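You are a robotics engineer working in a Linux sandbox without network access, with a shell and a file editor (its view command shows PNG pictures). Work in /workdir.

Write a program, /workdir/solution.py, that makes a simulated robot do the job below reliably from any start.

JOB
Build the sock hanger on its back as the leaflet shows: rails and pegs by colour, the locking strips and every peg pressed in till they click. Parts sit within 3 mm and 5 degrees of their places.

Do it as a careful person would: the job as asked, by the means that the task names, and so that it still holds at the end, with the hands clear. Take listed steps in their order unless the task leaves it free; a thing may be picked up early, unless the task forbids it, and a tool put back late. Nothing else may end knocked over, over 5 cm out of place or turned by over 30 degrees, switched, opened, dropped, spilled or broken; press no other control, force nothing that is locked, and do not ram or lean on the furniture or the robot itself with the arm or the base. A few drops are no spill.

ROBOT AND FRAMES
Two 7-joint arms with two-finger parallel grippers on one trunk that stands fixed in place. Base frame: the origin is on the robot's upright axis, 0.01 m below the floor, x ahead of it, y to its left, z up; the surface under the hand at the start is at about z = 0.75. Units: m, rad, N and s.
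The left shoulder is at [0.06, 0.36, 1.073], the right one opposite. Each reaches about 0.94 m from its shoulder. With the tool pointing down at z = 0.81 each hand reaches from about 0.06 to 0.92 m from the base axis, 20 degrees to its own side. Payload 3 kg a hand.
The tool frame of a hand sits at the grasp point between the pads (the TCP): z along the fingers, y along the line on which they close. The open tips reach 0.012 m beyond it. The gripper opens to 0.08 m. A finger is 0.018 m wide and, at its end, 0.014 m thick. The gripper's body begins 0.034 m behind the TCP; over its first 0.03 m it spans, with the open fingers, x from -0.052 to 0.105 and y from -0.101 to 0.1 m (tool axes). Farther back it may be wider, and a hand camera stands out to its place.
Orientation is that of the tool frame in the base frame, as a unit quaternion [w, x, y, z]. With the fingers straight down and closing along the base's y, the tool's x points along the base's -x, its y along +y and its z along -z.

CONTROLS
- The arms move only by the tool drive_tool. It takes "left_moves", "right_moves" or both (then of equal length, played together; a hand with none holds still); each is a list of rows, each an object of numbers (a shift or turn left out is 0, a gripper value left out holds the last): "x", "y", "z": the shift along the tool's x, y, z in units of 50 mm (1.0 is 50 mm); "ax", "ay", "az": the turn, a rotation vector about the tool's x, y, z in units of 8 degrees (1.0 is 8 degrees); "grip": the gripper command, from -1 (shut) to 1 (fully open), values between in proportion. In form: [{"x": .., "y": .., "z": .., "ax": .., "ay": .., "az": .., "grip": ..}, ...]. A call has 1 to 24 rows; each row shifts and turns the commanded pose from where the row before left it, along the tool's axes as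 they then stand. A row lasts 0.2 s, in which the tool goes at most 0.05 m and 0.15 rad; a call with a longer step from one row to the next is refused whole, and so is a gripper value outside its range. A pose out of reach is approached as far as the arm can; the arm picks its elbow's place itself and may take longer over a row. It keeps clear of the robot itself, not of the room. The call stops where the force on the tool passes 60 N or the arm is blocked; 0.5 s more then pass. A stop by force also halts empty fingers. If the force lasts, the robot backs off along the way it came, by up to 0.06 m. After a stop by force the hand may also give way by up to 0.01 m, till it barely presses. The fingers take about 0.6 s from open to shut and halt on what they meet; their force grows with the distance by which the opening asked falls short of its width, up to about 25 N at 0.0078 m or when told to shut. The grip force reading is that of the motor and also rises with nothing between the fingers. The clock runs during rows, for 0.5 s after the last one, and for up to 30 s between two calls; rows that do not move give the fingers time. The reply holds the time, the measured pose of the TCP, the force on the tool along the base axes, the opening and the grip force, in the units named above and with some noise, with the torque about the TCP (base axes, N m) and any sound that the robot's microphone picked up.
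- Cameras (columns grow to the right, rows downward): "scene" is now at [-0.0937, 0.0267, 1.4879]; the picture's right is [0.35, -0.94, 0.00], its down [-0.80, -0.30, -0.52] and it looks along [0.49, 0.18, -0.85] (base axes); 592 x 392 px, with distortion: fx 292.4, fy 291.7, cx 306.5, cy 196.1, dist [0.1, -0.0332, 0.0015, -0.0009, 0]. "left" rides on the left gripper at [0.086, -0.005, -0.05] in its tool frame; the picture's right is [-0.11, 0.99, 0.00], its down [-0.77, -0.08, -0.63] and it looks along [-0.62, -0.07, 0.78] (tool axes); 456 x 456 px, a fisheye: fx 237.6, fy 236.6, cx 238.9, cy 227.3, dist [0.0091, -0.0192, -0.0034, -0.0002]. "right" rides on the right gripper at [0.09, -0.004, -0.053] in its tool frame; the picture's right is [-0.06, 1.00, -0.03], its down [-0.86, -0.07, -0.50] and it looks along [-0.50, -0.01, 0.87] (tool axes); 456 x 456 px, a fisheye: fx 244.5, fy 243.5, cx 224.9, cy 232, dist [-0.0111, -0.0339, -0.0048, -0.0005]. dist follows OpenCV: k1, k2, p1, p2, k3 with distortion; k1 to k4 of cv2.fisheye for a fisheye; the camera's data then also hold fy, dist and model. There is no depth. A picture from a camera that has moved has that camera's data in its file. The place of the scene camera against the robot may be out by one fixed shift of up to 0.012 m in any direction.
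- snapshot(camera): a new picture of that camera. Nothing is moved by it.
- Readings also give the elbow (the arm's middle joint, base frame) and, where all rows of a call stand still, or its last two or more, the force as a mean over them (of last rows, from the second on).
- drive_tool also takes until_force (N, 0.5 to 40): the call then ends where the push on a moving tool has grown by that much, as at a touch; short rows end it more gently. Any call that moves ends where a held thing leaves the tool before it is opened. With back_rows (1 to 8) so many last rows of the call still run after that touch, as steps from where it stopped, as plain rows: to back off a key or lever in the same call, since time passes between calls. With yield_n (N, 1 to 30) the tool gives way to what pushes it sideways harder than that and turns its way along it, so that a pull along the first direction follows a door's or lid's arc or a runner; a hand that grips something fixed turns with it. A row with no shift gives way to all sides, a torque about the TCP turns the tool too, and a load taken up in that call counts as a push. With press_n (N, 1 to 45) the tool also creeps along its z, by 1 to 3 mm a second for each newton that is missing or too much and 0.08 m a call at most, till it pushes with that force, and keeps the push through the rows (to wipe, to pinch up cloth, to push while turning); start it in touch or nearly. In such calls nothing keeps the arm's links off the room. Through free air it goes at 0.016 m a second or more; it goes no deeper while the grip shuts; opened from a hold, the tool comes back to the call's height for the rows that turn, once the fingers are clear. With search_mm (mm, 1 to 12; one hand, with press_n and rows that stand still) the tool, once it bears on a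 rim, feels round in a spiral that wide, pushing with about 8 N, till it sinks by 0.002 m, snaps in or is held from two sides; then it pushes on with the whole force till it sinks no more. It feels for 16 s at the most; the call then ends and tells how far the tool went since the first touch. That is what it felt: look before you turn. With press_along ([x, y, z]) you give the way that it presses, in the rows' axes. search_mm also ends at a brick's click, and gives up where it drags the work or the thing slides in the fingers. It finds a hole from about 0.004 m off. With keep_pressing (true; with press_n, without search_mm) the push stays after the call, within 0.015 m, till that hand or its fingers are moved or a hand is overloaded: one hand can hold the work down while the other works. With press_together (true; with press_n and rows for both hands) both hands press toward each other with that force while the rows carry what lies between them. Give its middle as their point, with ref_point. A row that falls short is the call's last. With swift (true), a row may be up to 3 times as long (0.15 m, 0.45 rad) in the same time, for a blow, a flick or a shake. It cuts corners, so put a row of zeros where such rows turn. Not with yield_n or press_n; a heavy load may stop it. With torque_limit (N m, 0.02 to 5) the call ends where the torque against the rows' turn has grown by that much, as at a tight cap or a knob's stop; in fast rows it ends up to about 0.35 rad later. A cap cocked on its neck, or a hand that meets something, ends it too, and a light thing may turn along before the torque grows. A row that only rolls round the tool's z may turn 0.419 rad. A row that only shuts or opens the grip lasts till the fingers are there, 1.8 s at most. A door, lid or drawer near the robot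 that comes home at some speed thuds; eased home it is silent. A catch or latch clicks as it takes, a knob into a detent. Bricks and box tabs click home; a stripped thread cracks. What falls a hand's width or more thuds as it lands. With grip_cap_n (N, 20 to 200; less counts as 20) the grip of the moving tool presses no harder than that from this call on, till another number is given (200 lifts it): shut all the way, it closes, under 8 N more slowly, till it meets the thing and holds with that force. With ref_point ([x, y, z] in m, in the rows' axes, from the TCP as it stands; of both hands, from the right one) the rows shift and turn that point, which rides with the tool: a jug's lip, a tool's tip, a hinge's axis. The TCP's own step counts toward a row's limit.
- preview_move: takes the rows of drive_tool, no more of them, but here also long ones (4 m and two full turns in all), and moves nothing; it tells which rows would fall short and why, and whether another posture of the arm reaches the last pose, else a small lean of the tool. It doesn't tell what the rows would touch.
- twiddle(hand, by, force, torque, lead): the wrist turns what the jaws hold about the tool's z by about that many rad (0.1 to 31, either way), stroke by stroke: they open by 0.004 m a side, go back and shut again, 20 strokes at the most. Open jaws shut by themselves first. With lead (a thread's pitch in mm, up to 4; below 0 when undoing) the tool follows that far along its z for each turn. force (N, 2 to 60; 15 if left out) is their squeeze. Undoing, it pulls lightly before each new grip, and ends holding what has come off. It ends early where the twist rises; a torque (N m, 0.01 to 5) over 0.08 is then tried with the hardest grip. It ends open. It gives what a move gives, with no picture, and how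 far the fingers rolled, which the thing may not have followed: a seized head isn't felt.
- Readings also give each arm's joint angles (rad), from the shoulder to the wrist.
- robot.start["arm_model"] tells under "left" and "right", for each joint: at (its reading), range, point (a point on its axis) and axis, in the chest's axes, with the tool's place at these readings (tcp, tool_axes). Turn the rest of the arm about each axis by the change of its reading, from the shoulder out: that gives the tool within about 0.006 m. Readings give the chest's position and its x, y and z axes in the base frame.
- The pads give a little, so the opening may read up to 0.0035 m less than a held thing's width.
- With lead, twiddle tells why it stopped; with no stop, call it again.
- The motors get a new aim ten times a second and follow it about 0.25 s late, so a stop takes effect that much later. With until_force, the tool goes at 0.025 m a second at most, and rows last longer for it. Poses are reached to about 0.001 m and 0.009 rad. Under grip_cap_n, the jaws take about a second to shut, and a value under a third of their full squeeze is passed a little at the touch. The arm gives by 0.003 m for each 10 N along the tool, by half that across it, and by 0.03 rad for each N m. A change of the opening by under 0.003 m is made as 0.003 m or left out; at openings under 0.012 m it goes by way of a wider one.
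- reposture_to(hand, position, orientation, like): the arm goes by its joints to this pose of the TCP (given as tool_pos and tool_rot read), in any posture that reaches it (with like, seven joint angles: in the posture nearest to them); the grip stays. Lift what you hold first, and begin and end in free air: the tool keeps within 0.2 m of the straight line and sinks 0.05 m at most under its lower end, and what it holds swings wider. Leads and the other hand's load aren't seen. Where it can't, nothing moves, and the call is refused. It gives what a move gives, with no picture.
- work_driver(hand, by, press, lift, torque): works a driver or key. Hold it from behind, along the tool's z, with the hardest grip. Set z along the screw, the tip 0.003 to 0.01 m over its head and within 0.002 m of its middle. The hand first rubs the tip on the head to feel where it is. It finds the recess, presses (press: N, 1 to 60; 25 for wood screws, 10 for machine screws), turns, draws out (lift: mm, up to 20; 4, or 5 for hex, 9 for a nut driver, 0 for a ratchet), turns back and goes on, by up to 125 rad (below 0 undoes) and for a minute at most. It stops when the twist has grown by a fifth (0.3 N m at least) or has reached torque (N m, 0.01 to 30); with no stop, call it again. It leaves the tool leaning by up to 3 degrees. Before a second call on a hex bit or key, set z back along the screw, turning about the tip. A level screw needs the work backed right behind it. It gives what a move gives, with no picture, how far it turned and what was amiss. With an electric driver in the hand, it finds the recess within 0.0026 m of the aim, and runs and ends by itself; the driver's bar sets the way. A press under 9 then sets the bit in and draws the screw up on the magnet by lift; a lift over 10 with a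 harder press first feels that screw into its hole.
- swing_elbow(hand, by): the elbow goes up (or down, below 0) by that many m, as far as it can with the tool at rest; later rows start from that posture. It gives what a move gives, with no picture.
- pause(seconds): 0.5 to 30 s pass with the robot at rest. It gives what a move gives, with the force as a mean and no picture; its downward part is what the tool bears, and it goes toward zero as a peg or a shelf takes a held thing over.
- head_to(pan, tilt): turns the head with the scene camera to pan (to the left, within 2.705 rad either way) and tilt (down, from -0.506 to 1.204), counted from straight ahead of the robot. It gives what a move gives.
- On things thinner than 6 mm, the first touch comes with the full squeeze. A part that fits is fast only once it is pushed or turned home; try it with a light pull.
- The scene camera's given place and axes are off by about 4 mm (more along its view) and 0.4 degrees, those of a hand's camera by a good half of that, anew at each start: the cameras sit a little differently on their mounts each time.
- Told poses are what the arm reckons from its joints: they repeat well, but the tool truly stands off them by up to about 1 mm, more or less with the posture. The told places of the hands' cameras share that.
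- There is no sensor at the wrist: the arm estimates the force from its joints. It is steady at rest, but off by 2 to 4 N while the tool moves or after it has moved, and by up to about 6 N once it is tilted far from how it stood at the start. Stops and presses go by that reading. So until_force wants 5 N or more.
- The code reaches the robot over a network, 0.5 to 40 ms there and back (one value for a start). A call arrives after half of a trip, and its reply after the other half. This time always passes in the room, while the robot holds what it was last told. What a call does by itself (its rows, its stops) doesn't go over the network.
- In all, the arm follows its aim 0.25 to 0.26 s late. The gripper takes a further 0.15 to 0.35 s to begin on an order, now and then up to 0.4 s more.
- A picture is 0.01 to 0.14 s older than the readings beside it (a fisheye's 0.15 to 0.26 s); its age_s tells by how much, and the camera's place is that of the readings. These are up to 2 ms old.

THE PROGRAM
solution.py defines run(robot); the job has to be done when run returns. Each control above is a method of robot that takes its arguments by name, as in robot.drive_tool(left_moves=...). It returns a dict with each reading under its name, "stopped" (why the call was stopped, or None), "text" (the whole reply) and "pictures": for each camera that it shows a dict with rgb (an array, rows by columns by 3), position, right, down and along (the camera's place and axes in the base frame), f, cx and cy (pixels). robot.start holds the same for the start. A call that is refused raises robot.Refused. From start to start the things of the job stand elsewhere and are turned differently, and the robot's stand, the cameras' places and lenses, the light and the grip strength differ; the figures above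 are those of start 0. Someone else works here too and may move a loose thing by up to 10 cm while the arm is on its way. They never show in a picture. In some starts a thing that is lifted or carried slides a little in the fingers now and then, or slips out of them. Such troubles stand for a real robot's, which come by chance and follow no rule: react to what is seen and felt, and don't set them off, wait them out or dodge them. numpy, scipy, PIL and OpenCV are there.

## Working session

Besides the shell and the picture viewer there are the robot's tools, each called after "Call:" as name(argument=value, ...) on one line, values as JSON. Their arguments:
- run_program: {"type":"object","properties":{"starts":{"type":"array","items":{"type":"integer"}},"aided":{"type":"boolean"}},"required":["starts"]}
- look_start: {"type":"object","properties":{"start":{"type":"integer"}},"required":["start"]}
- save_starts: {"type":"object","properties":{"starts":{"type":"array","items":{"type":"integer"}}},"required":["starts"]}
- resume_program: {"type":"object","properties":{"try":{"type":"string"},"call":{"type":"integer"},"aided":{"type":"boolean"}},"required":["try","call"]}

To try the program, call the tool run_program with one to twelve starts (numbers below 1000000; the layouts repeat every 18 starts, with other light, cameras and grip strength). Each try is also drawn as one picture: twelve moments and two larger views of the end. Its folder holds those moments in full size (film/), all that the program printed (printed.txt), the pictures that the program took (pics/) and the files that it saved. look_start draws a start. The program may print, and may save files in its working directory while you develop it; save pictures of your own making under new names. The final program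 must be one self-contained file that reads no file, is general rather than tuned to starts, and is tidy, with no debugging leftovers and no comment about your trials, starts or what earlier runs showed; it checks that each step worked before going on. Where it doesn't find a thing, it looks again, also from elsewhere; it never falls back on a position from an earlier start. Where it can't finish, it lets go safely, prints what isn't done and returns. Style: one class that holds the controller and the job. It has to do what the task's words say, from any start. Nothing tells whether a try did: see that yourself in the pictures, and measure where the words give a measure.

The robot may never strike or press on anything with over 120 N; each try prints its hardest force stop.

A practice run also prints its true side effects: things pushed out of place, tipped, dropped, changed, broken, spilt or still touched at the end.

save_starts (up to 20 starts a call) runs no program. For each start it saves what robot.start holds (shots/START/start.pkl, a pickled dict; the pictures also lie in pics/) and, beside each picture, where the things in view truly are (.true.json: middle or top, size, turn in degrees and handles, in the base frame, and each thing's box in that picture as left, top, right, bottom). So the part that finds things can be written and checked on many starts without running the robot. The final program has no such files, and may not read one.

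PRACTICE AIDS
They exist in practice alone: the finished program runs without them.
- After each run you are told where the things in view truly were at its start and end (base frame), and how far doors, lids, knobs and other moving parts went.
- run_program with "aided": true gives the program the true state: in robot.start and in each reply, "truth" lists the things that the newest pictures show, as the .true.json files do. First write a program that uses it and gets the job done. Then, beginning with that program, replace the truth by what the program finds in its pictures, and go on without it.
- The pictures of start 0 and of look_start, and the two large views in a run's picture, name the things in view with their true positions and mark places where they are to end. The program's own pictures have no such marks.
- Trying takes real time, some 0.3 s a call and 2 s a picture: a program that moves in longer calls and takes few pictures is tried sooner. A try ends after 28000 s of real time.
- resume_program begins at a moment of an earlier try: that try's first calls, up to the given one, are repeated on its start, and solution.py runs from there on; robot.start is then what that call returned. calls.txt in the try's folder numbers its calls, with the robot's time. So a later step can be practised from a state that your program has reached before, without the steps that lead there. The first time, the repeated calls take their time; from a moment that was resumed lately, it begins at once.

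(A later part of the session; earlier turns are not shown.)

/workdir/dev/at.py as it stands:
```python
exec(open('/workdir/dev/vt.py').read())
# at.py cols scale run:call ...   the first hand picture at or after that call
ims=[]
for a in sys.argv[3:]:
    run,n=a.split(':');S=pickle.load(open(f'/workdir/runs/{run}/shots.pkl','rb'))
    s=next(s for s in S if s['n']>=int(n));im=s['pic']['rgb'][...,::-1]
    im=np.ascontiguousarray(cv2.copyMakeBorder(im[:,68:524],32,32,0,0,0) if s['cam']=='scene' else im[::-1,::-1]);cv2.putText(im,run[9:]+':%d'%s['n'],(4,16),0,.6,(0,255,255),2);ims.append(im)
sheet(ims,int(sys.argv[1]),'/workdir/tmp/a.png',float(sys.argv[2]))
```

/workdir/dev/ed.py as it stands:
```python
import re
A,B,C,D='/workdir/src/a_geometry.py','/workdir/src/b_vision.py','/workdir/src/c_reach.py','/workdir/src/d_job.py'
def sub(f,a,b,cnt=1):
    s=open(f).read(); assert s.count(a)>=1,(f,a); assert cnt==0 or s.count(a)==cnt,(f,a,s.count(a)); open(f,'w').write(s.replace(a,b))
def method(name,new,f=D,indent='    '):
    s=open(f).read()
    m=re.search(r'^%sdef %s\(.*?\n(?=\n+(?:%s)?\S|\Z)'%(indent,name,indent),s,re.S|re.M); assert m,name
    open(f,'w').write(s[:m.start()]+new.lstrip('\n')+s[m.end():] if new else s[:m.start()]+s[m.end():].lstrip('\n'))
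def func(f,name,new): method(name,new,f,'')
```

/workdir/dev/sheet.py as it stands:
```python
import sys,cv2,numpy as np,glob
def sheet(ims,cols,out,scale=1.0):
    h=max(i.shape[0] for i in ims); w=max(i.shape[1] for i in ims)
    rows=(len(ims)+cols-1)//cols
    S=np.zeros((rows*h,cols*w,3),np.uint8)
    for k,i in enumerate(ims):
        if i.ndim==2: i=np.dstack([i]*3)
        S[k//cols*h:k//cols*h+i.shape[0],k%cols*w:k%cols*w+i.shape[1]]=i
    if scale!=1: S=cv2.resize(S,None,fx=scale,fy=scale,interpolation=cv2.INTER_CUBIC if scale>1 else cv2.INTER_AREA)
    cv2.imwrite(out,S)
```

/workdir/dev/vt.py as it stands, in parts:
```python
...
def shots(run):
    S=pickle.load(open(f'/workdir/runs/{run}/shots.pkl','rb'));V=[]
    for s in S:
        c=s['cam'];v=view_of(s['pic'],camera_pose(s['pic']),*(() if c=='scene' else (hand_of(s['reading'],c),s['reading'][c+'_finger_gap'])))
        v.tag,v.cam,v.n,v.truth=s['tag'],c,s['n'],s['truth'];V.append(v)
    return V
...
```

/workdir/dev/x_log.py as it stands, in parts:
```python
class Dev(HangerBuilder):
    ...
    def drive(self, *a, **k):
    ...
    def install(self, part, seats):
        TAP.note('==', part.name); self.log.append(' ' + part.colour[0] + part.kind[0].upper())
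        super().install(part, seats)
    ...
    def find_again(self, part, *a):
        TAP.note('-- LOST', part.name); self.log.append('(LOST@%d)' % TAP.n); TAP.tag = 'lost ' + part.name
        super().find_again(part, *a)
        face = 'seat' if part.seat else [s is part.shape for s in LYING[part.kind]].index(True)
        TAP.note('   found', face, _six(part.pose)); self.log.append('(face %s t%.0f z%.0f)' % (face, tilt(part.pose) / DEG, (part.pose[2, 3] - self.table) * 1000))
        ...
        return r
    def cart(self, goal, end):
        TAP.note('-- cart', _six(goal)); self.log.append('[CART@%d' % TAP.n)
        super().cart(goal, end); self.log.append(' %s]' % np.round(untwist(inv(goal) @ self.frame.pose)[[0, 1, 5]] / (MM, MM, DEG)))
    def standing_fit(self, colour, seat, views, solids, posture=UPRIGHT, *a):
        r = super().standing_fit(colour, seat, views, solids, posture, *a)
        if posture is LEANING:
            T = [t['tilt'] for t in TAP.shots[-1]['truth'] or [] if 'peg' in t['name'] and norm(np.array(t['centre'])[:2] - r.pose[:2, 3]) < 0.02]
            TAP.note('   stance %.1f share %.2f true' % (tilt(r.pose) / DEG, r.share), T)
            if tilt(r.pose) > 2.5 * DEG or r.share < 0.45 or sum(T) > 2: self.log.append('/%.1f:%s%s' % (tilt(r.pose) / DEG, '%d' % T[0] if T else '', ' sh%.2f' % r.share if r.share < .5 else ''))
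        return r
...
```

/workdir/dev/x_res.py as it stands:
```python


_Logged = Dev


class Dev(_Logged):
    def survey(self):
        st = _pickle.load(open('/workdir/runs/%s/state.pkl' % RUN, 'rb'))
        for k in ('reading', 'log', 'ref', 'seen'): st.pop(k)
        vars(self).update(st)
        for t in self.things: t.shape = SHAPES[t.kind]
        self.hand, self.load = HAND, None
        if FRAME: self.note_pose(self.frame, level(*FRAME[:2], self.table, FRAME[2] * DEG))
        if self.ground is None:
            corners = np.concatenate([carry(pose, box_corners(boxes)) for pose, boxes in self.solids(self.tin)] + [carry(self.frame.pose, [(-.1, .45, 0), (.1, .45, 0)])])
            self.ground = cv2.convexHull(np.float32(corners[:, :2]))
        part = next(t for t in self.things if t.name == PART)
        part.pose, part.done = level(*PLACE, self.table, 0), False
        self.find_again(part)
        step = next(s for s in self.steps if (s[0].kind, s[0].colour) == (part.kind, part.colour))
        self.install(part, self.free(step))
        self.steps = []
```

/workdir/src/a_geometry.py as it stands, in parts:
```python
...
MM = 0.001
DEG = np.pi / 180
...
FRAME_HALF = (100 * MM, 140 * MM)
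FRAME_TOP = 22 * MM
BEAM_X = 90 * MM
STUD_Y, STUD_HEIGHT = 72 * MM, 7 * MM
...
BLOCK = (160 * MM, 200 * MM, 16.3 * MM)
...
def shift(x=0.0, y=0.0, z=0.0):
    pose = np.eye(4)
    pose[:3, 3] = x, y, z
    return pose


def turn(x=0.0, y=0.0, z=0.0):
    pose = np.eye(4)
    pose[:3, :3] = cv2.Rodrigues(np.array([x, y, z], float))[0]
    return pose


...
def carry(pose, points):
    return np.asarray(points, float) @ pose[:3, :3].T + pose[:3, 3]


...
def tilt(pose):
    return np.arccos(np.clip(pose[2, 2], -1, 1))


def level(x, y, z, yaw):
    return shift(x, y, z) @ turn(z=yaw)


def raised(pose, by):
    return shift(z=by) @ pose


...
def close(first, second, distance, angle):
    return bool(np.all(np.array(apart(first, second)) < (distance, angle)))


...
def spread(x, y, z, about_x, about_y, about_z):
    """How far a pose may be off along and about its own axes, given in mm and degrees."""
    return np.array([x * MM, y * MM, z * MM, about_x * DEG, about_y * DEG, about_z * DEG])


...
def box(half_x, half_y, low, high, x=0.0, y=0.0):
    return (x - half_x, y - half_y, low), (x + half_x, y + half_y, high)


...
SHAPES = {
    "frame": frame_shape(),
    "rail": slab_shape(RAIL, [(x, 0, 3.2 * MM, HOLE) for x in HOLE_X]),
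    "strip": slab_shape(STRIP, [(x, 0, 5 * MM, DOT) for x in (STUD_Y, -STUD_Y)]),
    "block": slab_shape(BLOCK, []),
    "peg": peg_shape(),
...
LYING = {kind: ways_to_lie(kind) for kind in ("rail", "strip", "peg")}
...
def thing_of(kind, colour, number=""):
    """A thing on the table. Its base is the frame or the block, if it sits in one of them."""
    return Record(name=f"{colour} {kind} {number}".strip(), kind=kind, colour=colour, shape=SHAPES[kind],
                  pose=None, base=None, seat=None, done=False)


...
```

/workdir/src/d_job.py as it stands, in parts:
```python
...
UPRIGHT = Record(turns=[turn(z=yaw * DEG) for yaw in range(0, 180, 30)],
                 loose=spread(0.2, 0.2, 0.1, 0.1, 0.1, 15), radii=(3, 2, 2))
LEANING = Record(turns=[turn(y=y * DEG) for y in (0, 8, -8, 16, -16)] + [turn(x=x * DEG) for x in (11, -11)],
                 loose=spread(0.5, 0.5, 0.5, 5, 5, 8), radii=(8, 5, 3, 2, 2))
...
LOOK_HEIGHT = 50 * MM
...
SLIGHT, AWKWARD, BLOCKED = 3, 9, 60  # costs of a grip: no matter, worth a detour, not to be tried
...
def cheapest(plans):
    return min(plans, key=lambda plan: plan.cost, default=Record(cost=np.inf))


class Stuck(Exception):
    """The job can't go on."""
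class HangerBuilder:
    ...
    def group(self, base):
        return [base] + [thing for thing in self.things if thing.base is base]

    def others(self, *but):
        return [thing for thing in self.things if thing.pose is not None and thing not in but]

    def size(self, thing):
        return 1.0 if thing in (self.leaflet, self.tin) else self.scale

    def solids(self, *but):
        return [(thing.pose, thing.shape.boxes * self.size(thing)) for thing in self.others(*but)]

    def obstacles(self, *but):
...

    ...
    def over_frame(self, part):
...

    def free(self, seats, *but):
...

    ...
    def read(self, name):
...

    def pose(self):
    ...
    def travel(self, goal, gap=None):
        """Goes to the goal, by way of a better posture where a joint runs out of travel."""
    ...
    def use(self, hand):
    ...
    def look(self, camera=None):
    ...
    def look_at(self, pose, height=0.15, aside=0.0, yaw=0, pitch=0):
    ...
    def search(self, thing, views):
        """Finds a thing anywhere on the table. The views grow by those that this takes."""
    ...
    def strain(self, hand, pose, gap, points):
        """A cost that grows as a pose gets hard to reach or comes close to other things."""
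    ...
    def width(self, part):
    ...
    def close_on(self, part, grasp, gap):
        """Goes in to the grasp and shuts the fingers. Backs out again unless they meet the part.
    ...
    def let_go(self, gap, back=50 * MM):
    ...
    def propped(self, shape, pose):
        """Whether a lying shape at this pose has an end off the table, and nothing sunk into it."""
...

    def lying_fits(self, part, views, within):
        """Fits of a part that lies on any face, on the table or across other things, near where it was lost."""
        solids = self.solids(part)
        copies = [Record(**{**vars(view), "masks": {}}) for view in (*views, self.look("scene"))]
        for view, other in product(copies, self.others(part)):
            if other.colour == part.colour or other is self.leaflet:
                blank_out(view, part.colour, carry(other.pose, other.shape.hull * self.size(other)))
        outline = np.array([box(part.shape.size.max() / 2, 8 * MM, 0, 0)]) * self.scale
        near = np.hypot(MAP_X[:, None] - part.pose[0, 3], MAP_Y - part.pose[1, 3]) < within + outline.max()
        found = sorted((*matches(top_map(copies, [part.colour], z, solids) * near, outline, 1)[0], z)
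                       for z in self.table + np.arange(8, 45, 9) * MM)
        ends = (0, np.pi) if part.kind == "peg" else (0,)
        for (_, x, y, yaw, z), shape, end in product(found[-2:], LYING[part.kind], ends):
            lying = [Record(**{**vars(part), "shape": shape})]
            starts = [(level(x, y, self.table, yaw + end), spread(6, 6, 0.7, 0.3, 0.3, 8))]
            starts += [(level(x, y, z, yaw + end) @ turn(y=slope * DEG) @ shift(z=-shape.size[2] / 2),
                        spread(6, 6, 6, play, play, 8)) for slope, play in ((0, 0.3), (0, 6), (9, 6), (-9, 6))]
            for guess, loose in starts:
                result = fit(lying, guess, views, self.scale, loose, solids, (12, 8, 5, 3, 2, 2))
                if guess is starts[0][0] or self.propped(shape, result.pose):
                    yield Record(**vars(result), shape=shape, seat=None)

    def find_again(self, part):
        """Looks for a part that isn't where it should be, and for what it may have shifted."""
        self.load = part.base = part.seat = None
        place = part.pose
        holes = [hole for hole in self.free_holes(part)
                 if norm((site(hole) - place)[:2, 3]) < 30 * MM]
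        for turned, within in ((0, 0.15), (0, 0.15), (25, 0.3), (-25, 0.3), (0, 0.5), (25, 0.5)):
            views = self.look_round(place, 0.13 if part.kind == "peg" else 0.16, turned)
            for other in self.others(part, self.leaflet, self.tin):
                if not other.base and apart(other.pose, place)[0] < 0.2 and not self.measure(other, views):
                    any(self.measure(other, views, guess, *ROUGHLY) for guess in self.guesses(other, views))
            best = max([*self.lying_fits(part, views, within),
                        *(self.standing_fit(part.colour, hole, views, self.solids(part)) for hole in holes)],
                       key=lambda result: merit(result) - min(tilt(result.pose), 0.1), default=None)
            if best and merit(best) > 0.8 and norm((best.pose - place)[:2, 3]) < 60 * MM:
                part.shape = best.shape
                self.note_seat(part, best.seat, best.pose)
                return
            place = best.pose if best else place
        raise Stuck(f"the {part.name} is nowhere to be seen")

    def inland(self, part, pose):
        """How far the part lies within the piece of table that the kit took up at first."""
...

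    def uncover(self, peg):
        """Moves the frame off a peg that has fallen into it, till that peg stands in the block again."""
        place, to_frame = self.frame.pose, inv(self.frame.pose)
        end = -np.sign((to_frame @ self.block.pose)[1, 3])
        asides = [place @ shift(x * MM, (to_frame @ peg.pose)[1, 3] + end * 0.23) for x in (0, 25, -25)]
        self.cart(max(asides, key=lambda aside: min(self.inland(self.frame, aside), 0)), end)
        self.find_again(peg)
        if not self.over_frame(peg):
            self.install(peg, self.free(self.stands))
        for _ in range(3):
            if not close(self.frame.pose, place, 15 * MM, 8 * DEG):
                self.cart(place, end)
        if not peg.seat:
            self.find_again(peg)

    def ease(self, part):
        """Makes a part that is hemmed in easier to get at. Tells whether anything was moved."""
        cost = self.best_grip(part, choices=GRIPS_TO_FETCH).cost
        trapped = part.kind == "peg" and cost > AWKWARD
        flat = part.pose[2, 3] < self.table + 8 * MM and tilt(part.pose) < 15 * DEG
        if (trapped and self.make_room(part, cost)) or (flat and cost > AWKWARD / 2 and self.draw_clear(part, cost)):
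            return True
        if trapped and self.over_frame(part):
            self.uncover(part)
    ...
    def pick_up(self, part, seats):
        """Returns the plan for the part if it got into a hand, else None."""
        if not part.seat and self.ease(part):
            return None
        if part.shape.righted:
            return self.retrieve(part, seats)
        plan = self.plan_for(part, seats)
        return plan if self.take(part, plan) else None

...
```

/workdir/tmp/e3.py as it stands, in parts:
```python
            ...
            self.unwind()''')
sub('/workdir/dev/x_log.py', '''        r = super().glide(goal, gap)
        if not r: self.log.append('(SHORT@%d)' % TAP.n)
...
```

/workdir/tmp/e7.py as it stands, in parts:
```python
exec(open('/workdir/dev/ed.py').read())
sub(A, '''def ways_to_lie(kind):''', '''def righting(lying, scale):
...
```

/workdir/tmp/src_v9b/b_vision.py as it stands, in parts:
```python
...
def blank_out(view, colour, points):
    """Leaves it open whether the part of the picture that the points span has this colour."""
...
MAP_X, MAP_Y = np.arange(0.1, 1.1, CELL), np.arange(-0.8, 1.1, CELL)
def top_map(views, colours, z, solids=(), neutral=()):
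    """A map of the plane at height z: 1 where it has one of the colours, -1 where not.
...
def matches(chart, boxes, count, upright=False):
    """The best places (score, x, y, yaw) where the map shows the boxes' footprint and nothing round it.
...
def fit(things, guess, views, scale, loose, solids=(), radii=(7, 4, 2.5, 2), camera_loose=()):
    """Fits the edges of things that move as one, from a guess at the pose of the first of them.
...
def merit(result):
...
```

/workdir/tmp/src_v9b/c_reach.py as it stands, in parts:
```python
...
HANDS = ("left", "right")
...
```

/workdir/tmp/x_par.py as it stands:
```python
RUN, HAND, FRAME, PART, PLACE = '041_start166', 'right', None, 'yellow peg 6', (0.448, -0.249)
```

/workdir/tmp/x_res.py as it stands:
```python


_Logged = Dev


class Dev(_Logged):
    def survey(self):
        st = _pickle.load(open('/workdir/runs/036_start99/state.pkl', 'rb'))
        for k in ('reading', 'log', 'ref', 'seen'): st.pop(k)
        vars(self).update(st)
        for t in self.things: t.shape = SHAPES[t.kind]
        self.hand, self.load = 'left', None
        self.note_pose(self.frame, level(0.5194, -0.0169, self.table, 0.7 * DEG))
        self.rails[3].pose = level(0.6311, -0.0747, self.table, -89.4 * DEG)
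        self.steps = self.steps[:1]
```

Call:
run_program(starts=[175,178,179,180,181], aided=true)

```text
start 175: the program ran to its end; ended at 2109 s after 839 calls; force stops 0; side effects: none; picture: runs/048_start175/film.png
truly, at the start (base frame, m): hanger frame middle [0.566, 0.119, 0.743], turned -84.0 degrees; blue rail middle [0.658, 0.395, 0.737], turned 89.0 degrees; yellow rail middle [0.499, 0.303, 0.737], turned 117.0 degrees; green rail middle [0.402, 0.101, 0.737], turned 2.0 degrees; pink rail middle [0.718, 0.153, 0.737], turned 164.0 degrees; blue swivel peg middle [0.652, -0.112, 0.771], turned 102.0 degrees; blue swivel peg middle [0.644, -0.158, 0.771], turned -97.0 degrees; blue swivel peg middle [0.584, -0.195, 0.771], turned 129.0 degrees; yellow swivel peg middle [0.694, -0.168, 0.771], turned 25.0 degrees; yellow swivel peg middle [0.661, -0.066, 0.771], turned -92.0 degrees; yellow swivel peg middle [0.611, -0.056, 0.771], turned 101.0 degrees; green swivel peg middle [0.686, -0.214, 0.771], turned -55.0 degrees; green swivel peg middle [0.593, -0.148, 0.771], turned 54.0 degrees; green swivel peg middle [0.635, -0.204, 0.771], turned -13.0 degrees; pink swivel peg middle [0.712, -0.076, 0.771], turned -3.0 degrees; pink swivel peg middle [0.602, -0.102, 0.771], turned 30.0 degrees
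truly, at the end (base frame, m): hanger frame middle [0.491, 0.405, 0.743], turned -81.0 degrees; blue rail middle [0.474, 0.506, 0.745], turned 99.0 degrees; yellow rail middle [0.485, 0.439, 0.745], turned 99.0 degrees; green rail middle [0.496, 0.372, 0.745], turned 99.0 degrees; pink rail middle [0.508, 0.306, 0.745], turned -81.0 degrees; blue swivel peg middle [0.522, 0.514, 0.776], turned 99.0 degrees; blue swivel peg middle [0.474, 0.506, 0.776], turned -81.0 degrees; blue swivel peg middle [0.426, 0.498, 0.776], turned 99.0 degrees; yellow swivel peg middle [0.479, 0.478, 0.745], turned 114.0 degrees; yellow swivel peg middle [0.485, 0.439, 0.776], turned -81.0 degrees; yellow swivel peg middle [0.437, 0.431, 0.776], turned 99.0 degrees; green swivel peg middle [0.686, -0.214, 0.771], turned -55.0 degrees; green swivel peg middle [0.593, -0.149, 0.771], turned 54.0 degrees; green swivel peg middle [0.635, -0.205, 0.771], turned -12.0 degrees; pink swivel peg middle [0.712, -0.076, 0.771], turned -2.0 degrees; pink swivel peg middle [0.602, -0.103, 0.771], turned 30.0 degrees
Stopped: too many looks. Not put in: yellow peg, green peg, green peg, green peg, pink peg, pink peg, pink peg.
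s0.938 G41  yRlw. gRl. bRlw. pRlw.(LOST@131)(face 0 t0 z6)l. oSl! oSl! bPl..! bPl! bPl^6.8@272^6.5@284^6.6@296f1.8s3^8.7@313s4^8.6@323s4^8.7@333f0.0s5! | yPl.! yPl.! yPr<DROP@436>(LOST@436)(face 0 t0 z7)[room@443 c36][CART@443(search white frame@456) [ 2. -2.  0.]](LOST@456)(face 0 t0 z6)[CART@485<pop@490>(search white frame@494) [-1. -0.  0.]](LOST@494)(face 0 t1 z6)[room@523 c36][CART@523(search white frame@532) [0. 0. 0.]](LOST@532)(face 0 t4 z7)[CART@561(search white frame@570) [ 0. -2.  0.]](LOST@570)(face 0 t0 z7)[room@599 c34][CART@599(search white frame@608) [-1. -2.  0.]](LOST@608)(face 0 t0 z7)[CART@637(search white frame@646) [-0. -3.  0.]](LOST@646)(face 0 t0 z6)[room@675 c32][CART@675(search white frame@684) [-2. -2.  1.]](LOST@684)(face 0 t0 z7)[CART@713(search white frame@722) [ 1. -2.  0.]](LOST@722)(face 0 t1 z6)[room@751 c33][CART@751(search white frame@760) [-1. -3.  0.]](LOST@760)(face 0 t0 z7)[CART@789(search white frame@798) [-0. -2.  0.]](LOST@798)(face 0 t1 z6)[room@827 c30][CART@827(search white frame@836) [-2. -1.  0.]] tilts 93,

start 178: the program ran to its end; ended at 1176 s after 576 calls; force stops 0; side effects: none; picture: runs/048_start178/film.png
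truly, at the start (base frame, m): hanger frame middle [0.484, 0.161, 0.762], turned -81.0 degrees; blue rail middle [0.484, 0.542, 0.755], turned -79.0 degrees; yellow rail middle [0.468, 0.372, 0.755], turned -104.0 degrees; green rail middle [0.42, 0.454, 0.755], turned -93.0 degrees; pink rail middle [0.458, 0.685, 0.755], turned -151.0 degrees; blue swivel peg middle [0.573, -0.063, 0.792], turned 113.0 degrees; blue swivel peg middle [0.466, -0.107, 0.792], turned -100.0 degrees; blue swivel peg middle [0.525, -0.252, 0.792], turned 26.0 degrees; yellow swivel peg middle [0.612, -0.16, 0.792], turned -133.0 degrees; yellow swivel peg middle [0.486, -0.155, 0.792], turned 94.0 degrees; yellow swivel peg middle [0.519, -0.085, 0.792], turned -46.0 degrees; green swivel peg middle [0.539, -0.133, 0.792], turned 32.0 degrees; green swivel peg middle [0.578, -0.23, 0.792], turned -140.0 degrees; green swivel peg middle [0.505, -0.203, 0.792], turned -30.0 degrees; pink swivel peg middle [0.631, -0.208, 0.792], turned -70.0 degrees; pink swivel peg middle [0.559, -0.182, 0.792], turned -24.0 degrees
truly, at the end (base frame, m): hanger frame middle [0.488, 0.159, 0.762], turned -81.0 degrees; blue rail middle [0.47, 0.27, 0.763], turned -81.0 degrees; yellow rail middle [0.482, 0.196, 0.763], turned -81.0 degrees; green rail middle [0.493, 0.122, 0.763], turned -81.0 degrees; pink rail middle [0.507, 0.048, 0.763], turned 99.0 degrees; blue swivel peg middle [0.416, 0.261, 0.798], turned -80.0 degrees; blue swivel peg middle [0.47, 0.27, 0.798], turned -80.0 degrees; blue swivel peg middle [0.523, 0.279, 0.798], turned 101.0 degrees; yellow swivel peg middle [0.429, 0.187, 0.798], turned 99.0 degrees; yellow swivel peg middle [0.482, 0.196, 0.798], turned 100.0 degrees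; yellow swivel peg middle [0.535, 0.204, 0.799], turned -81.0 degrees; green swivel peg middle [0.493, -0.012, 0.785], turned 62.0 degrees; green swivel peg middle [0.493, 0.122, 0.798], turned -80.0 degrees; green swivel peg middle [0.547, 0.131, 0.798], turned -81.0 degrees; pink swivel peg middle [0.632, -0.208, 0.792], turned -70.0 degrees; pink swivel peg middle [0.559, -0.181, 0.792], turned -24.0 degrees
Stopped: the green peg 7 is nowhere to be seen. Not put in: green peg, pink peg, pink peg, pink peg.
s1.040 G46  gRl. yRl. bRl(LOST@91)(face 0 t0 z-0)l. pRl(h 1 -3 p-0). oSl! oSl<thud@154><DROP@155>(LOST@155)(face 3 t0 z0)lHH(h 6 -5 p-4).P! bP{kick@241 z-17 t0}ls20f-17.6.l! bPl! bPl{slid@309 -1 -1 t1}! | yPl<DROP@337>(LOST@337)(face 1 t8 z5)l(down@350)(LOST@354)(face 1 t0 z0)lHf1.1..! yP{kick@433 z1 t3}r! yPr! | gPr! gPr! gPr<DROP@528>(LOST@528) tilts

start 179: the program ran to its end; ended at 1007 s after 605 calls; force stops 0; side effects: none; picture: runs/048_start179/film.png
truly, at the start (base frame, m): hanger frame middle [0.508, -0.003, 0.756], turned -93.0 degrees; blue rail middle [0.368, 0.108, 0.749], turned -10.0 degrees; yellow rail middle [0.512, 0.476, 0.749], turned -138.0 degrees; green rail middle [0.578, 0.204, 0.749], turned -75.0 degrees; pink rail middle [0.659, -0.034, 0.749], turned 5.0 degrees; blue swivel peg middle [0.449, -0.295, 0.785], turned -104.0 degrees; blue swivel peg middle [0.43, -0.249, 0.785], turned -14.0 degrees; blue swivel peg middle [0.481, -0.228, 0.785], turned -113.0 degrees; yellow swivel peg middle [0.5, -0.274, 0.785], turned -47.0 degrees; yellow swivel peg middle [0.55, -0.253, 0.785], turned 2.0 degrees; yellow swivel peg middle [0.469, -0.341, 0.785], turned -153.0 degrees; green swivel peg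 middle [0.519, -0.32, 0.785], turned 124.0 degrees; green swivel peg middle [0.531, -0.207, 0.785], turned -101.0 degrees; green swivel peg middle [0.57, -0.299, 0.785], turned 43.0 degrees; pink swivel peg middle [0.589, -0.345, 0.785], turned -105.0 degrees; pink swivel peg middle [0.488, -0.387, 0.785], turned -114.0 degrees
truly, at the end (base frame, m): hanger frame middle [0.499, -0.001, 0.756], turned -92.0 degrees; blue rail middle [0.504, 0.106, 0.757], turned -92.0 degrees; yellow rail middle [0.5, 0.034, 0.757], turned -92.0 degrees; green rail middle [0.498, -0.037, 0.757], turned -92.0 degrees; pink rail middle [0.495, -0.109, 0.757], turned -92.0 degrees; blue swivel peg middle [0.452, 0.107, 0.79], turned -92.0 degrees; blue swivel peg middle [0.504, 0.106, 0.79], turned 89.0 degrees; blue swivel peg middle [0.555, 0.104, 0.79], turned -93.0 degrees; yellow swivel peg middle [0.448, 0.036, 0.79], turned -92.0 degrees; yellow swivel peg middle [0.5, 0.034, 0.79], turned 88.0 degrees; yellow swivel peg middle [0.552, 0.032, 0.79], turned -93.0 degrees; green swivel peg middle [0.446, -0.035, 0.79], turned 88.0 degrees; green swivel peg middle [0.498, -0.037, 0.79], turned -93.0 degrees; green swivel peg middle [0.549, -0.039, 0.79], turned 88.0 degrees; pink swivel peg middle [0.443, -0.107, 0.79], turned -92.0 degrees; pink swivel peg middle [0.495, -0.109, 0.79], turned -93.0 degrees
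The sock hanger is built.
s0.993 G42  yRlw. gRl. bR(LOST@91)(face 0 t0 z-0)?l<DROP@114>(LOST@114)(face 2 t0 z0)lH. pRr. oSr<DROP@182>(LOST@182)(face 0 t0 z0)r.P! oSl(h 0 -1 p-0).P! bP{kick@250 z-17 t0}ls18f-16.7! bPl.! bPl{slid@307 -1 -24 t3}s28f-23.2s-3! | yPl.! yPr.! yP{kick@406 z-17 t0}rs24f-16.8! | gPr.! gPrs-3! gPr^5.7@502! |/0.4:0 sh0.45 pPr.! pPr.! pPr! | tilts

start 180: the program ran to its end; ended at 1151 s after 652 calls; force stops 0; side effects: none; picture: runs/048_start180/film.png
truly, at the start (base frame, m): hanger frame middle [0.444, 0.271, 0.764], turned -76.0 degrees; blue rail middle [0.282, 0.266, 0.757], turned 6.0 degrees; yellow rail middle [0.416, 0.62, 0.757], turned -85.0 degrees; green rail middle [0.393, 0.782, 0.757], turned 108.0 degrees; pink rail middle [0.311, 0.468, 0.757], turned -82.0 degrees; blue swivel peg middle [0.411, -0.103, 0.795], turned 29.0 degrees; blue swivel peg middle [0.468, -0.09, 0.795], turned 70.0 degrees; blue swivel peg middle [0.514, -0.025, 0.795], turned -180.0 degrees; yellow swivel peg middle [0.537, -0.129, 0.795], turned 77.0 degrees; yellow swivel peg middle [0.388, 0.001, 0.795], turned 52.0 degrees; yellow swivel peg middle [0.445, 0.014, 0.795], turned -91.0 degrees; green swivel peg middle [0.502, 0.027, 0.795], turned 25.0 degrees; green swivel peg middle [0.456, -0.038, 0.795], turned 104.0 degrees; green swivel peg middle [0.525, -0.077, 0.795], turned -5.0 degrees; pink swivel peg middle [0.399, -0.051, 0.795], turned -168.0 degrees; pink swivel peg middle [0.422, -0.155, 0.795], turned 166.0 degrees
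truly, at the end (base frame, m): hanger frame middle [0.456, 0.274, 0.764], turned -76.0 degrees; blue rail middle [0.428, 0.385, 0.765], turned -76.0 degrees; yellow rail middle [0.446, 0.311, 0.765], turned -76.0 degrees; green rail middle [0.465, 0.236, 0.765], turned 104.0 degrees; pink rail middle [0.483, 0.162, 0.765], turned -76.0 degrees; blue swivel peg middle [0.374, 0.372, 0.801], turned 104.0 degrees; blue swivel peg middle [0.428, 0.385, 0.801], turned 104.0 degrees; blue swivel peg middle [0.481, 0.399, 0.801], turned -76.0 degrees; yellow swivel peg middle [0.393, 0.298, 0.802], turned 104.0 degrees; yellow swivel peg middle [0.446, 0.311, 0.801], turned 104.0 degrees; yellow swivel peg middle [0.5, 0.325, 0.801], turned -76.0 degrees; green swivel peg middle [0.518, 0.25, 0.801], turned -76.0 degrees; green swivel peg middle [0.465, 0.237, 0.801], turned 105.0 degrees; green swivel peg middle [0.411, 0.223, 0.801], turned 104.0 degrees; pink swivel peg middle [0.429, 0.148, 0.801], turned -75.0 degrees; pink swivel peg middle [0.483, 0.161, 0.802], turned -76.0 degrees
The sock hanger is built.
s1.063 G42  gRl. yRlw. pRl<DROP@96>(LOST@96)(face 0 t8 z15){kick@109 z1 t8}l. bRr. oSl! oSl<DROP@167>(LOST@167)(face 0 t0 z0)r! bP{kick@201 z1 t5}l.s-3.s-4! bPl.! bPl! |/3.7:3 sh0.46. yPr.! yPr.l! yPls3^8.2@393^8.0@402^7.9@411f1.5s6s6! |/2.8:3 gPl<DROP@447>(LOST@447)(face 1 t24 z16)r(down@464)(LOST@468)(face 1 t0 z-0)rHf1.3! gPl.! gPl! | pPl! pPl! pP{kick@613 z1 t6}l! |/5.6:5. tilts

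start 181: the program ran to its end; ended at 2025 s after 916 calls; force stops 0; side effects: none; picture: runs/048_start181/film.png
truly, at the start (base frame, m): hanger frame middle [0.561, 0.07, 0.763], turned -83.0 degrees; blue rail middle [0.7, 0.14, 0.756], turned -1.0 degrees; yellow rail middle [0.43, 0.105, 0.756], turned -176.0 degrees; green rail middle [0.667, 0.524, 0.756], turned -46.0 degrees; pink rail middle [0.57, 0.326, 0.756], turned -98.0 degrees; blue swivel peg middle [0.714, -0.176, 0.791], turned 82.0 degrees; blue swivel peg middle [0.6, -0.147, 0.791], turned -168.0 degrees; blue swivel peg middle [0.539, -0.223, 0.791], turned 63.0 degrees; yellow swivel peg middle [0.57, -0.185, 0.791], turned 65.0 degrees; yellow swivel peg middle [0.672, -0.143, 0.791], turned 117.0 degrees; yellow swivel peg middle [0.683, -0.214, 0.791], turned 147.0 degrees; green swivel peg middle [0.642, -0.181, 0.791], turned 86.0 degrees; green swivel peg middle [0.611, -0.219, 0.791], turned 176.0 degrees; green swivel peg middle [0.623, -0.29, 0.791], turned -58.0 degrees; pink swivel peg middle [0.63, -0.11, 0.791], turned -147.0 degrees; pink swivel peg middle [0.653, -0.252, 0.791], turned -165.0 degrees
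truly, at the end (base frame, m): hanger frame middle [0.56, 0.04, 0.763], turned -84.0 degrees; blue rail middle [0.549, 0.144, 0.764], turned 96.0 degrees; yellow rail middle [0.556, 0.075, 0.764], turned -84.0 degrees; green rail middle [0.563, 0.005, 0.764], turned 96.0 degrees; pink rail middle [0.571, -0.064, 0.764], turned -84.0 degrees; blue swivel peg middle [0.599, 0.15, 0.796], turned 96.0 degrees; blue swivel peg middle [0.549, 0.144, 0.796], turned -84.0 degrees; blue swivel peg middle [0.499, 0.139, 0.796], turned 96.0 degrees; yellow swivel peg middle [0.506, 0.069, 0.796], turned 96.0 degrees; yellow swivel peg middle [0.556, 0.075, 0.796], turned 96.0 degrees; yellow swivel peg middle [0.606, 0.08, 0.796], turned 96.0 degrees; green swivel peg middle [0.613, 0.01, 0.796], turned 97.0 degrees; green swivel peg middle [0.563, 0.005, 0.796], turned 96.0 degrees; green swivel peg middle [0.513, -0.001, 0.796], turned -84.0 degrees; pink swivel peg middle [0.521, -0.07, 0.796], turned 96.0 degrees; pink swivel peg middle [0.571, -0.064, 0.796], turned -84.0 degrees
The sock hanger is built.
s0.968 G47  gRl<DROP@60>(LOST@60)(face 2 t1 z13)lH. yRr<DROP@109>(LOST@109)(face 1 t11 z16)rH. bRl<DROP@159>(LOST@159)(face 3 t0 z28)lHH(down@210){slid@211 -0 -6 t7}{slid@212 -0 3 t1}(LOST@214)(face 0 t0 z22)l. pRl. oSl.P! oSl.P! bPl.! bP{kick@354 z-18 t0}r<DROP@357>(LOST@357)(face 1 t9 z4)[room@371 c18]w(LOST@375)(face 1 t7 z3)(DRAG@371 c18 [-7.  2.  2.])[room@382 c14]w(LOST@386)(face 1 t8 z4)(DRAG@382 c14 [-0.  7.  1.])[room@393 c15]w(LOST@397)(face 1 t9 z5)(DRAG@393 c15 [1. 6. 0.])[room@404 c19]w(LOST@408)(face 1 t9 z4)(DRAG@404 c19 [ 2.  5. -0.])[room@415 c13]w(LOST@419)(face 0 t32 z4)(DRAG@415 c13 [ 1. 11. -2.])[room@426 c21][CART@426(search white frame@439) [ 2. -2.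 -0.]](LOST@439)(face 1 t0 z1) bPl<OUT@464><thud, thud@464>H(LOST@465)(face 1 t0 z-0)rHf1.6f8.6[CART@535(search white frame@548) [ 0.  0. -0.]]r! bPrs-2! | yPr.s2! yPr.! yPr! | gPr..! gPr.! gPr! | pPr<thud@778><DROP@779>(LOST@779)(face 0 t0 z0)r(down@799)(LOST@804)(face 0 t0 z0)rHf0.9! pPr.! pP/2.7:0r! | tilts
```

```bash
cd /workdir && python3 dev/at.py 3 0.95 048_start175:438 048_start175:440 048_start175:460 048_start178:530 048_start178:532 048_start178:534; python3 dev/tr.py 048_start181 452 14 | grep -v "^ fit"; cat > tmp/w175.py <<'EOF'
exec(open('/workdir/dev/vt.py').read())
for run,n in (('048_start178',532),('048_start175',440)):
    V=shots(run)
    v=next(v for v in V if v.n>=n); print(n,[t for t in v.truth if 'frame' in t['name'] or t['tilt']>3 or ('peg' in t['name'] and t['centre'][2]<.79 and '178' in run)])
EOF
python3 tmp/w175.py
```

```text
452 l 3 631.4 51.8 781.0 y 170.2 L0.1 0.1 F [-2.7 -1.3 -0.1] g19.2 36.1 
-- hand over blue peg 12
453 l 24 449.4 -7.2 968.9 y -90.2 L0.3 -45.0 F [-0.1 -3.9 0.9] g19.2 35.8 J [0.3 0.0 0.4 2.4 1.4 0.6 -2.1] 
454 r 24 372.8 -380.5 1063.1 y 83.5 L2.9 -27.3 F [-2.1 -0.5 -0.6] g28.1 0.1 J [-0.3 -0.7 -0.0 2.7 0.5 1.3 -2.0] 
455 r 19 448.5 -122.1 1075.3 y -179.6 L-45.4 0.4 F [-1.4 1.4 -1.4] g28.1 0.0 J [0.4 -0.4 -0.0 2.6 1.0 0.9 -3.4] 
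456 r 3 uf12 449.3 -36.9 986.7 y 179.9 L-45.3 0.3 F [-0.9 0.5 -1.1] g28.1 0.0 J [0.5 -0.1 0.1 2.5 1.3 0.7 -3.6] 
457 r 1 {'grip_cap_n': 42} 449.4 -36.9 986.6 y 179.9 L-45.0 0.3 F [-1.3 0.0 -1.3] g11.7 39.5 J [0.5 -0.1 0.1 2.5 1.3 0.7 -3.6] 
458 l 1 449.7 -7.2 968.7 y -90.2 L0.2 -45.1 F [-0.3 -1.5 2.9] g40.3 0.1 J [0.3 0.0 0.4 2.4 1.4 0.6 -2.1] 
459 l 9 449.7 77.6 1053.6 y -90.2 L0.2 -45.1 F [-1.6 -2.5 1.6] g40.3 0.0 J [0.2 -0.3 0.3 2.5 1.1 0.9 -1.9] 
460 l 24 474.3 432.7 1062.4 y 10.0 L0.1 0.2 F [-0.8 -2.2 0.7] g40.3 0.1 J [-0.5 -0.4 0.3 2.5 0.1 1.0 -0.1] 
461 repos l 0 473.8 432.5 1062.8 y 10.0 L-0.0 -0.2 F [-2.7 -1.2 0.7] g40.3 0.1 J [-0.0 -0.4 -0.1 2.5 -0.1 1.0 0.1] 
462 l 16 253.6 777.5 1043.3 y 65.0 L0.1 0.1 F [-1.2 -0.7 1.5] g40.3 0.1 J [-0.5 -0.3 -0.6 2.4 -0.2 1.0 0.1] 
463 repos l 0 254.5 777.0 1042.2 y 65.0 L-0.1 -0.1 F [0.0 -1.8 0.0] g40.3 0.1 J [0.0 -0.5 -1.1 2.4 -0.5 1.1 0.4] 
464 r 24 460.4 -220.2 1024.3 y 91.9 L-1.0 -24.2 F [-1.5 0.3 -1.1] g0.0 19.6 J [0.1 -0.3 0.1 2.6 0.6 0.9 -1.8] STOP stopped in row 16 (right hand): the held thing left the tool {'heard': 'thud thud'}
465 repos r 0 473.4 -433.2 1063.0 y -9.9 L0.1 -0.2 F [0.7 1.5 -2.2] g0.0 19.3 J [-0.2 -0.4 0.0 2.5 0.0 1.0 -0.0] 
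-- LOST blue peg 12
532 [{'name': 'hanger frame', 'centre': [0.488, 0.159, 0.762], 'size': [0.292, 0.209, 0.03], 'yaw': -81.0, 'tilt': 0, 'foot_top_z': [0.747, 0.777]}, {'name': 'green swivel peg', 'centre': [0.493, -0.012, 0.785], 'size': [0.015, 0.022, 0.074], 'yaw': 62.0, 'tilt': 0, 'foot_top_z': [0.748, 0.822]}]
440 [{'name': 'hanger frame', 'centre': [0.561, 0.12, 0.743], 'size': [0.263, 0.188, 0.027], 'yaw': -82.0, 'tilt': 0, 'foot_top_z': [0.73, 0.757]}, {'name': 'yellow swivel peg', 'centre': [0.554, 0.175, 0.745], 'size': [0.013, 0.02, 0.067], 'yaw': 112.0, 'tilt': 93, 'foot_top_z': [0.733, 0.757]}]
```

View /workdir/tmp/a.png

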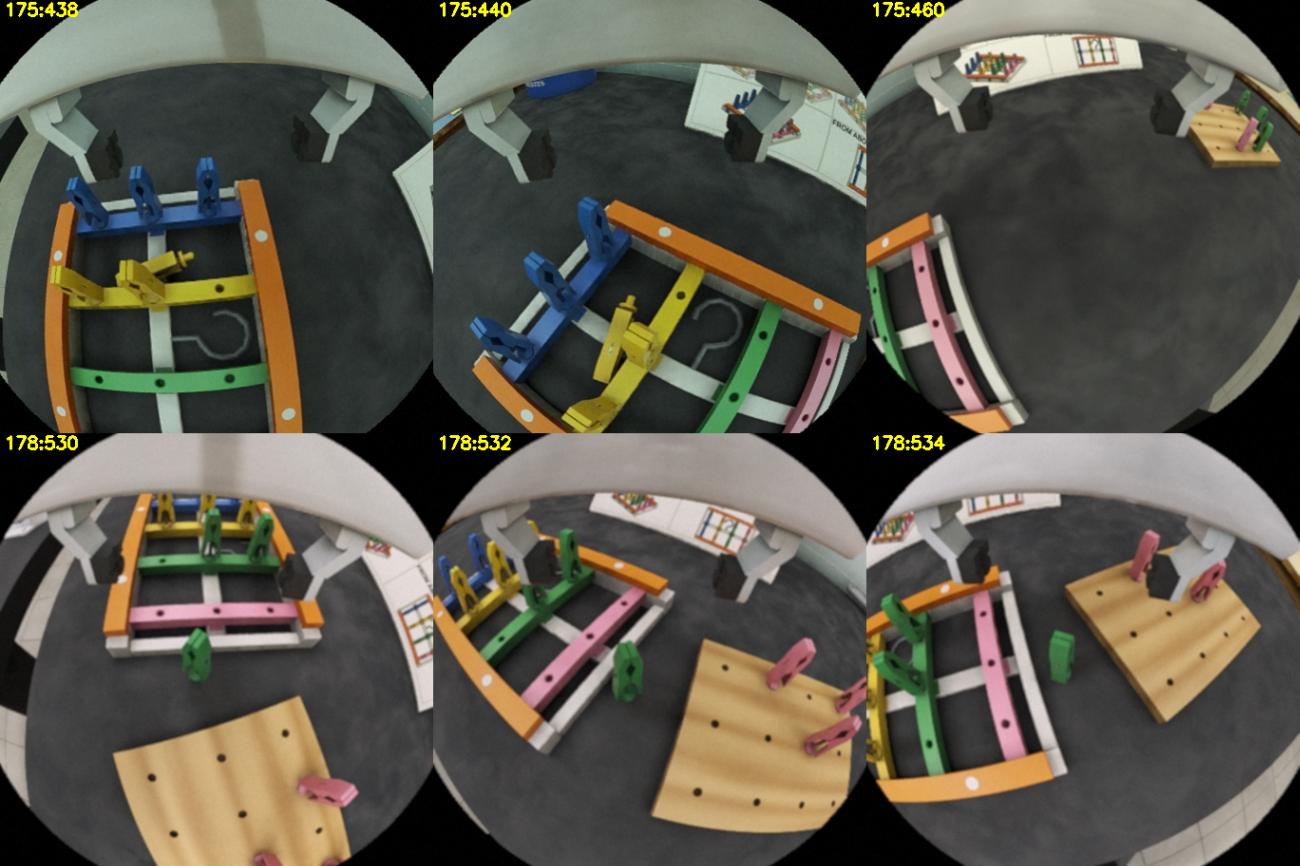

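```bash
cd /workdir && cat > tmp/kk.py <<'EOF'
import re,glob,numpy as np,collections
R=[]
for f in sorted(glob.glob('/workdir/runs/0[2-9]*/trace.txt')):
    L=open(f).read().split('\n');st=None
    for l in L:
        if l.startswith('-- take'):
            st='take' if 'peg' in l.split()[3] and 'None' not in l else None
        elif st=='take' and re.search(r"drive . 1 .*gap 0\.01[0-3]\d* (\S+)",l) and float(re.search(r"gap \S+ (\S+)",l)[1])>10:
            g=float(re.search(r"gap \S+ (\S+)",l)[1]); c=re.search(r"cap_n': (\d+)",l); c=int(c[1]) if c else 200; st='closed'
        elif st=='closed' and 'true-believed' in l:
            R.append((c,g,int(re.search(r'tilt (\d+)',l)[1]),f.split('/')[3])); st=None
for cap in sorted({r[0] for r in R}):
  for lo,hi in ((15,26),(26,33),(33,39),(39,46),(46,80)):
    T=np.array([r[2] for r in R if lo<=r[1]<hi and r[0]==cap]); 
    if len(T)>5: print(cap,lo,hi,len(T),len({r[3] for r in R if lo<=r[1]<hi and r[0]==cap}),'mean %.2f  >=2 %.2f >=3 %.3f >=5 %.3f'%(T.mean(),(T>=2).mean(),(T>=3).mean(),(T>=5).mean()))
EOF
python3 tmp/kk.py
```

```text
25 15 26 26 5 mean 0.50  >=2 0.08 >=3 0.038 >=5 0.000
25 26 33 10 1 mean 0.60  >=2 0.10 >=3 0.100 >=5 0.000
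36 15 26 101 14 mean 0.27  >=2 0.02 >=3 0.000 >=5 0.000
36 26 33 292 42 mean 0.47  >=2 0.04 >=3 0.034 >=5 0.017
36 33 39 218 37 mean 0.42  >=2 0.05 >=3 0.023 >=5 0.023
36 39 46 11 2 mean 0.45  >=2 0.09 >=3 0.000 >=5 0.000
42 33 39 38 5 mean 0.63  >=2 0.13 >=3 0.026 >=5 0.000
42 39 46 69 8 mean 0.54  >=2 0.09 >=3 0.058 >=5 0.029
42 46 80 6 1 mean 1.00  >=2 0.17 >=3 0.167 >=5 0.000
```

```bash
cd /workdir && cp -r src tmp/src_v10 && cat > tmp/e8.py <<'EOF'
exec(open('/workdir/dev/ed.py').read())
method('lying_fits', '''
    def charts_of(self, part, views, within):
        """Heights with a map each of the part's colour round where it was lost. Known things are left out."""
        copies = [Record(**{**vars(view), "masks": {}}) for view in (*views, self.look("scene"))]
        for view, other in product(copies, self.others(part)):
            if other.colour == part.colour or other is self.leaflet:
                blank_out(view, part.colour, carry(other.pose, other.shape.hull * self.size(other)))
        near = np.hypot(MAP_X[:, None] - part.pose[0, 3], MAP_Y - part.pose[1, 3]) < within + part.shape.size.max() / 2
        return [(z, top_map(copies, [part.colour], z, self.solids(part)) * near)
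                for z in self.table + np.arange(8, 63, 9) * MM]

    def lying_fits(self, part, views, charts):
        """Fits of a part that lies on any face, on the table or across other things."""
        outline = np.array([box(part.shape.size.max() / 2, 8 * MM, 0, 0)]) * self.scale
        found = sorted((*matches(chart, outline, 1)[0], z) for z, chart in charts)
        ends = (0, np.pi) if part.kind == "peg" else (0,)
        for (_, x, y, yaw, z), shape, end in product(found[-2:], LYING[part.kind], ends):
            lying = [Record(**{**vars(part), "shape": shape})]
            starts = [(level(x, y, self.table, yaw + end), spread(6, 6, 0.7, 0.3, 0.3, 8))]
            starts += [(level(x, y, z, yaw + end) @ turn(y=slope * DEG) @ shift(z=-shape.size[2] / 2),
                        spread(6, 6, 6, play, play, 8)) for slope, play in ((0, 0.3), (0, 6), (9, 6), (-9, 6))]
            for guess, loose in starts:
                result = fit(lying, guess, views, self.scale, loose, self.solids(part), (12, 8, 5, 3, 2, 2))
                if guess is starts[0][0] or self.propped(shape, result.pose):
                    yield Record(**vars(result), shape=shape, seat=None)

    def balancing_fits(self, part, views, charts):
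        """Fits of a peg that has come to stand on its stem outside the holes."""
        column = cv2.blur(np.min([chart for _, chart in charts], axis=0), (3, 3))
        i, j = np.unravel_index(column.argmax(), column.shape)
        if part.kind == "peg" and column[i, j] > 0.3:
            peg = thing_of("peg", part.colour)
            for floor, turned in product((0, BLOCK[2], FRAME_TOP), UPRIGHT.turns):
                result = fit([peg], shift(MAP_X[i], MAP_Y[j], self.table + floor * self.scale) @ turned, views,
                             self.scale, spread(4, 4, 2, 0.2, 0.2, 15), self.solids(part), LEANING.radii)
                yield Record(**vars(result), shape=peg.shape, seat=None)
''')
sub(D, '''            best = max([*self.lying_fits(part, views, within),
                        *(self.standing_fit(part.colour, hole, views, self.solids(part)) for hole in holes)],
                       key=lambda result: merit(result) - min(tilt(result.pose), 0.1), default=None)
            if best and merit(best) > 0.8 and norm((best.pose - place)[:2, 3]) < 60 * MM:
''', '''            charts = self.charts_of(part, views, within)
            best = max(*self.lying_fits(part, views, charts[:5]), *self.balancing_fits(part, views, charts[4:]),
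                       *(self.standing_fit(part.colour, hole, views, self.solids(part)) for hole in holes),
                       key=lambda result: merit(result) - min(tilt(result.pose), 0.1) + 0.2 * bool(result.seat))
            if merit(best) > 0.8 and norm((best.pose - place)[:2, 3]) < 60 * MM:
''')
sub(D, 'place = best.pose if best else place', 'place = best.pose')
sub(D, '''        if not part.seat and self.ease(part):''', '''        if part.shape is not SHAPES["peg"] and self.ease(part):''')
method('cart', '''
    def cart(self, goal, edges, angle):
        """Takes the frame by a strip, tips it up on an edge and slides it to the goal.

        An edge is given by its signs along the frame's x and y. The easiest one is used.
        """
        start, gap, plans = self.frame.pose, self.width(self.strips[0]) + 11 * MM, []
        here, there = self.obstacles(*self.strips), self.obstacles(*self.group(self.frame))
        for edge, x, y, z, yaw in product(edges, (BEAM_X, -BEAM_X), (STUD_Y, -STUD_Y), (14, 18, 22), (90, -90)):
            hinge = shift(*np.multiply(edge, FRAME_HALF) * self.scale)
            handle = raised(level(*np.array([x, y, z * MM]) * self.scale, yaw * DEG), 12 * MM)
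            arc = [hinge @ turn(-edge[1] * a, edge[0] * a) @ inv(hinge) @ handle for a in np.linspace(0, angle, 9)]
            way = [start @ pose for pose in arc] + [goal @ pose for pose in arc[::-1]]
            plans += [Record(cost=self.strain(hand, way[0], gap, here) + 200 * (handle[2, 3] - FRAME_TOP)
                             + max(self.strain(hand, pose, gap, there) for pose in way), hand=hand, way=way)
                      for hand in HANDS if np.dot(edge, (x, y)) < 0]
        plan = cheapest(plans)
        if plan.cost > 2 * AWKWARD:
            raise Stuck("neither hand can move the frame")
        self.use(plan.hand)
        self.travel(raised(plan.way[0], LOOK_HEIGHT), gap)
        if self.close_on(self.strips[0], plan.way[0], gap):
            self.drive(plan.way, stride=12 * MM)
            self.let_go(gap)
        self.search(self.frame, [self.look_at(goal, 0.2)])
''')
method('uncover', '''
    def uncover(self, peg):
        """Moves the frame off a peg that has fallen into it, till that peg stands in the block again.

        A peg that rides along on the spine is tipped off it instead.
        """
        place, to_frame = self.frame.pose, inv(self.frame.pose)
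        end = -np.sign((to_frame @ self.block.pose)[1, 3])
        asides = [place @ shift(x * MM, (to_frame @ peg.pose)[1, 3] + end * 0.23) for x in (0, 25, -25)]
        self.cart(max(asides, key=lambda aside: min(self.inland(self.frame, aside), 0)), [(0, end)], 16 * DEG)
        self.find_again(peg)
        riding = self.over_frame(peg)
        if riding:
            peg.base = self.frame
        else:
            self.install(peg, self.free(self.stands))
        for _ in range(3):
            if not close(self.frame.pose, place, 15 * MM, 8 * DEG):
                self.cart(place, [(0, end)], 16 * DEG)
        if riding:
            self.cart(place, [(1, 0), (-1, 0)], 50 * DEG)
            self.find_again(peg)
''')
sub('/workdir/dev/x_log.py', 'def cart(self, goal, end):', 'def cart(self, goal, *a):')
sub('/workdir/dev/x_log.py', 'super().cart(goal, end)', 'super().cart(goal, *a)')
EOF
python3 tmp/e8.py; python3 dev/tr.py 048_start175 436 1; python3 dev/tr.py 048_start178 528 1;  python3 dev/tr.py 048_start175 486 7 | grep -v "^ fit"
echo "RUN, HAND, FRAME, PART, PLACE = '048_start175', 'right', (0.561, 0.120, 8), '$(grep -m1 "LOST yellow" runs/048_start175/trace.txt | cut -c9-)', (0.554, 0.175)" > tmp/x_par.py; cat tmp/x_par.py; sh dev/mk.sh dev/x_log.py dev/x_res.py tmp/x_par.py
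```

```text
436 r 1 601.7 183.1 843.6 y 7.2 L-0.1 -0.3 F [-1.8 0.3 1.5] g0.0 30.2 
<DROP>
 hold changed [0. 0. 0. 0. -0. 0.]
-- LOST yellow peg 10
528 r 1 491.7 -12.3 868.1 y -27.7 L-0.2 -0.1 F [-0.5 1.3 0.4] g0.0 36.0 
<DROP>
 hold changed [-0. 0. 0. 0. -0. 0.]
-- LOST green peg 7
486 l 9 596.2 342.9 806.2 y -82.3 L-0.1 -0.1 F [1.0 0.9 0.1] g30.9 0.1 
487 l 2 uf12 595.3 343.0 757.2 y -82.3 L-0.1 -0.1 F [0.1 0.1 1.1] g30.9 0.0 
488 l 1 {'grip_cap_n': 42} 595.5 342.9 757.1 y -82.1 L0.1 -0.2 F [0.3 0.2 -0.2] g18.6 37.0 
489 l 24 630.8 182.8 809.6 y -82.5 L0.0 -16.1 F [0.3 0.1 -3.3] g18.6 36.9 
490 l 17 654.6 62.7 757.2 y -82.6 L-0.1 -0.4 F [0.3 1.4 2.4] g18.6 35.9 {'heard': 'pop'}
491 l 1 654.4 62.9 757.3 y -82.6 L-0.3 -0.4 F [0.0 1.2 1.1] g29.6 0.0 {'heard': 'snap'}
492 l 5 654.1 63.2 804.8 y -82.6 L-0.2 0.1 F [0.1 0.9 -0.8] g29.6 0.2 
RUN, HAND, FRAME, PART, PLACE = '048_start175', 'right', (0.561, 0.120, 8), 'yellow peg 10', (0.554, 0.175)
1955 solution.py
```

Call:
resume_program(try="048_start175", call=436, aided=true)

```text
start 175: the simulator could not run this start; take another
```

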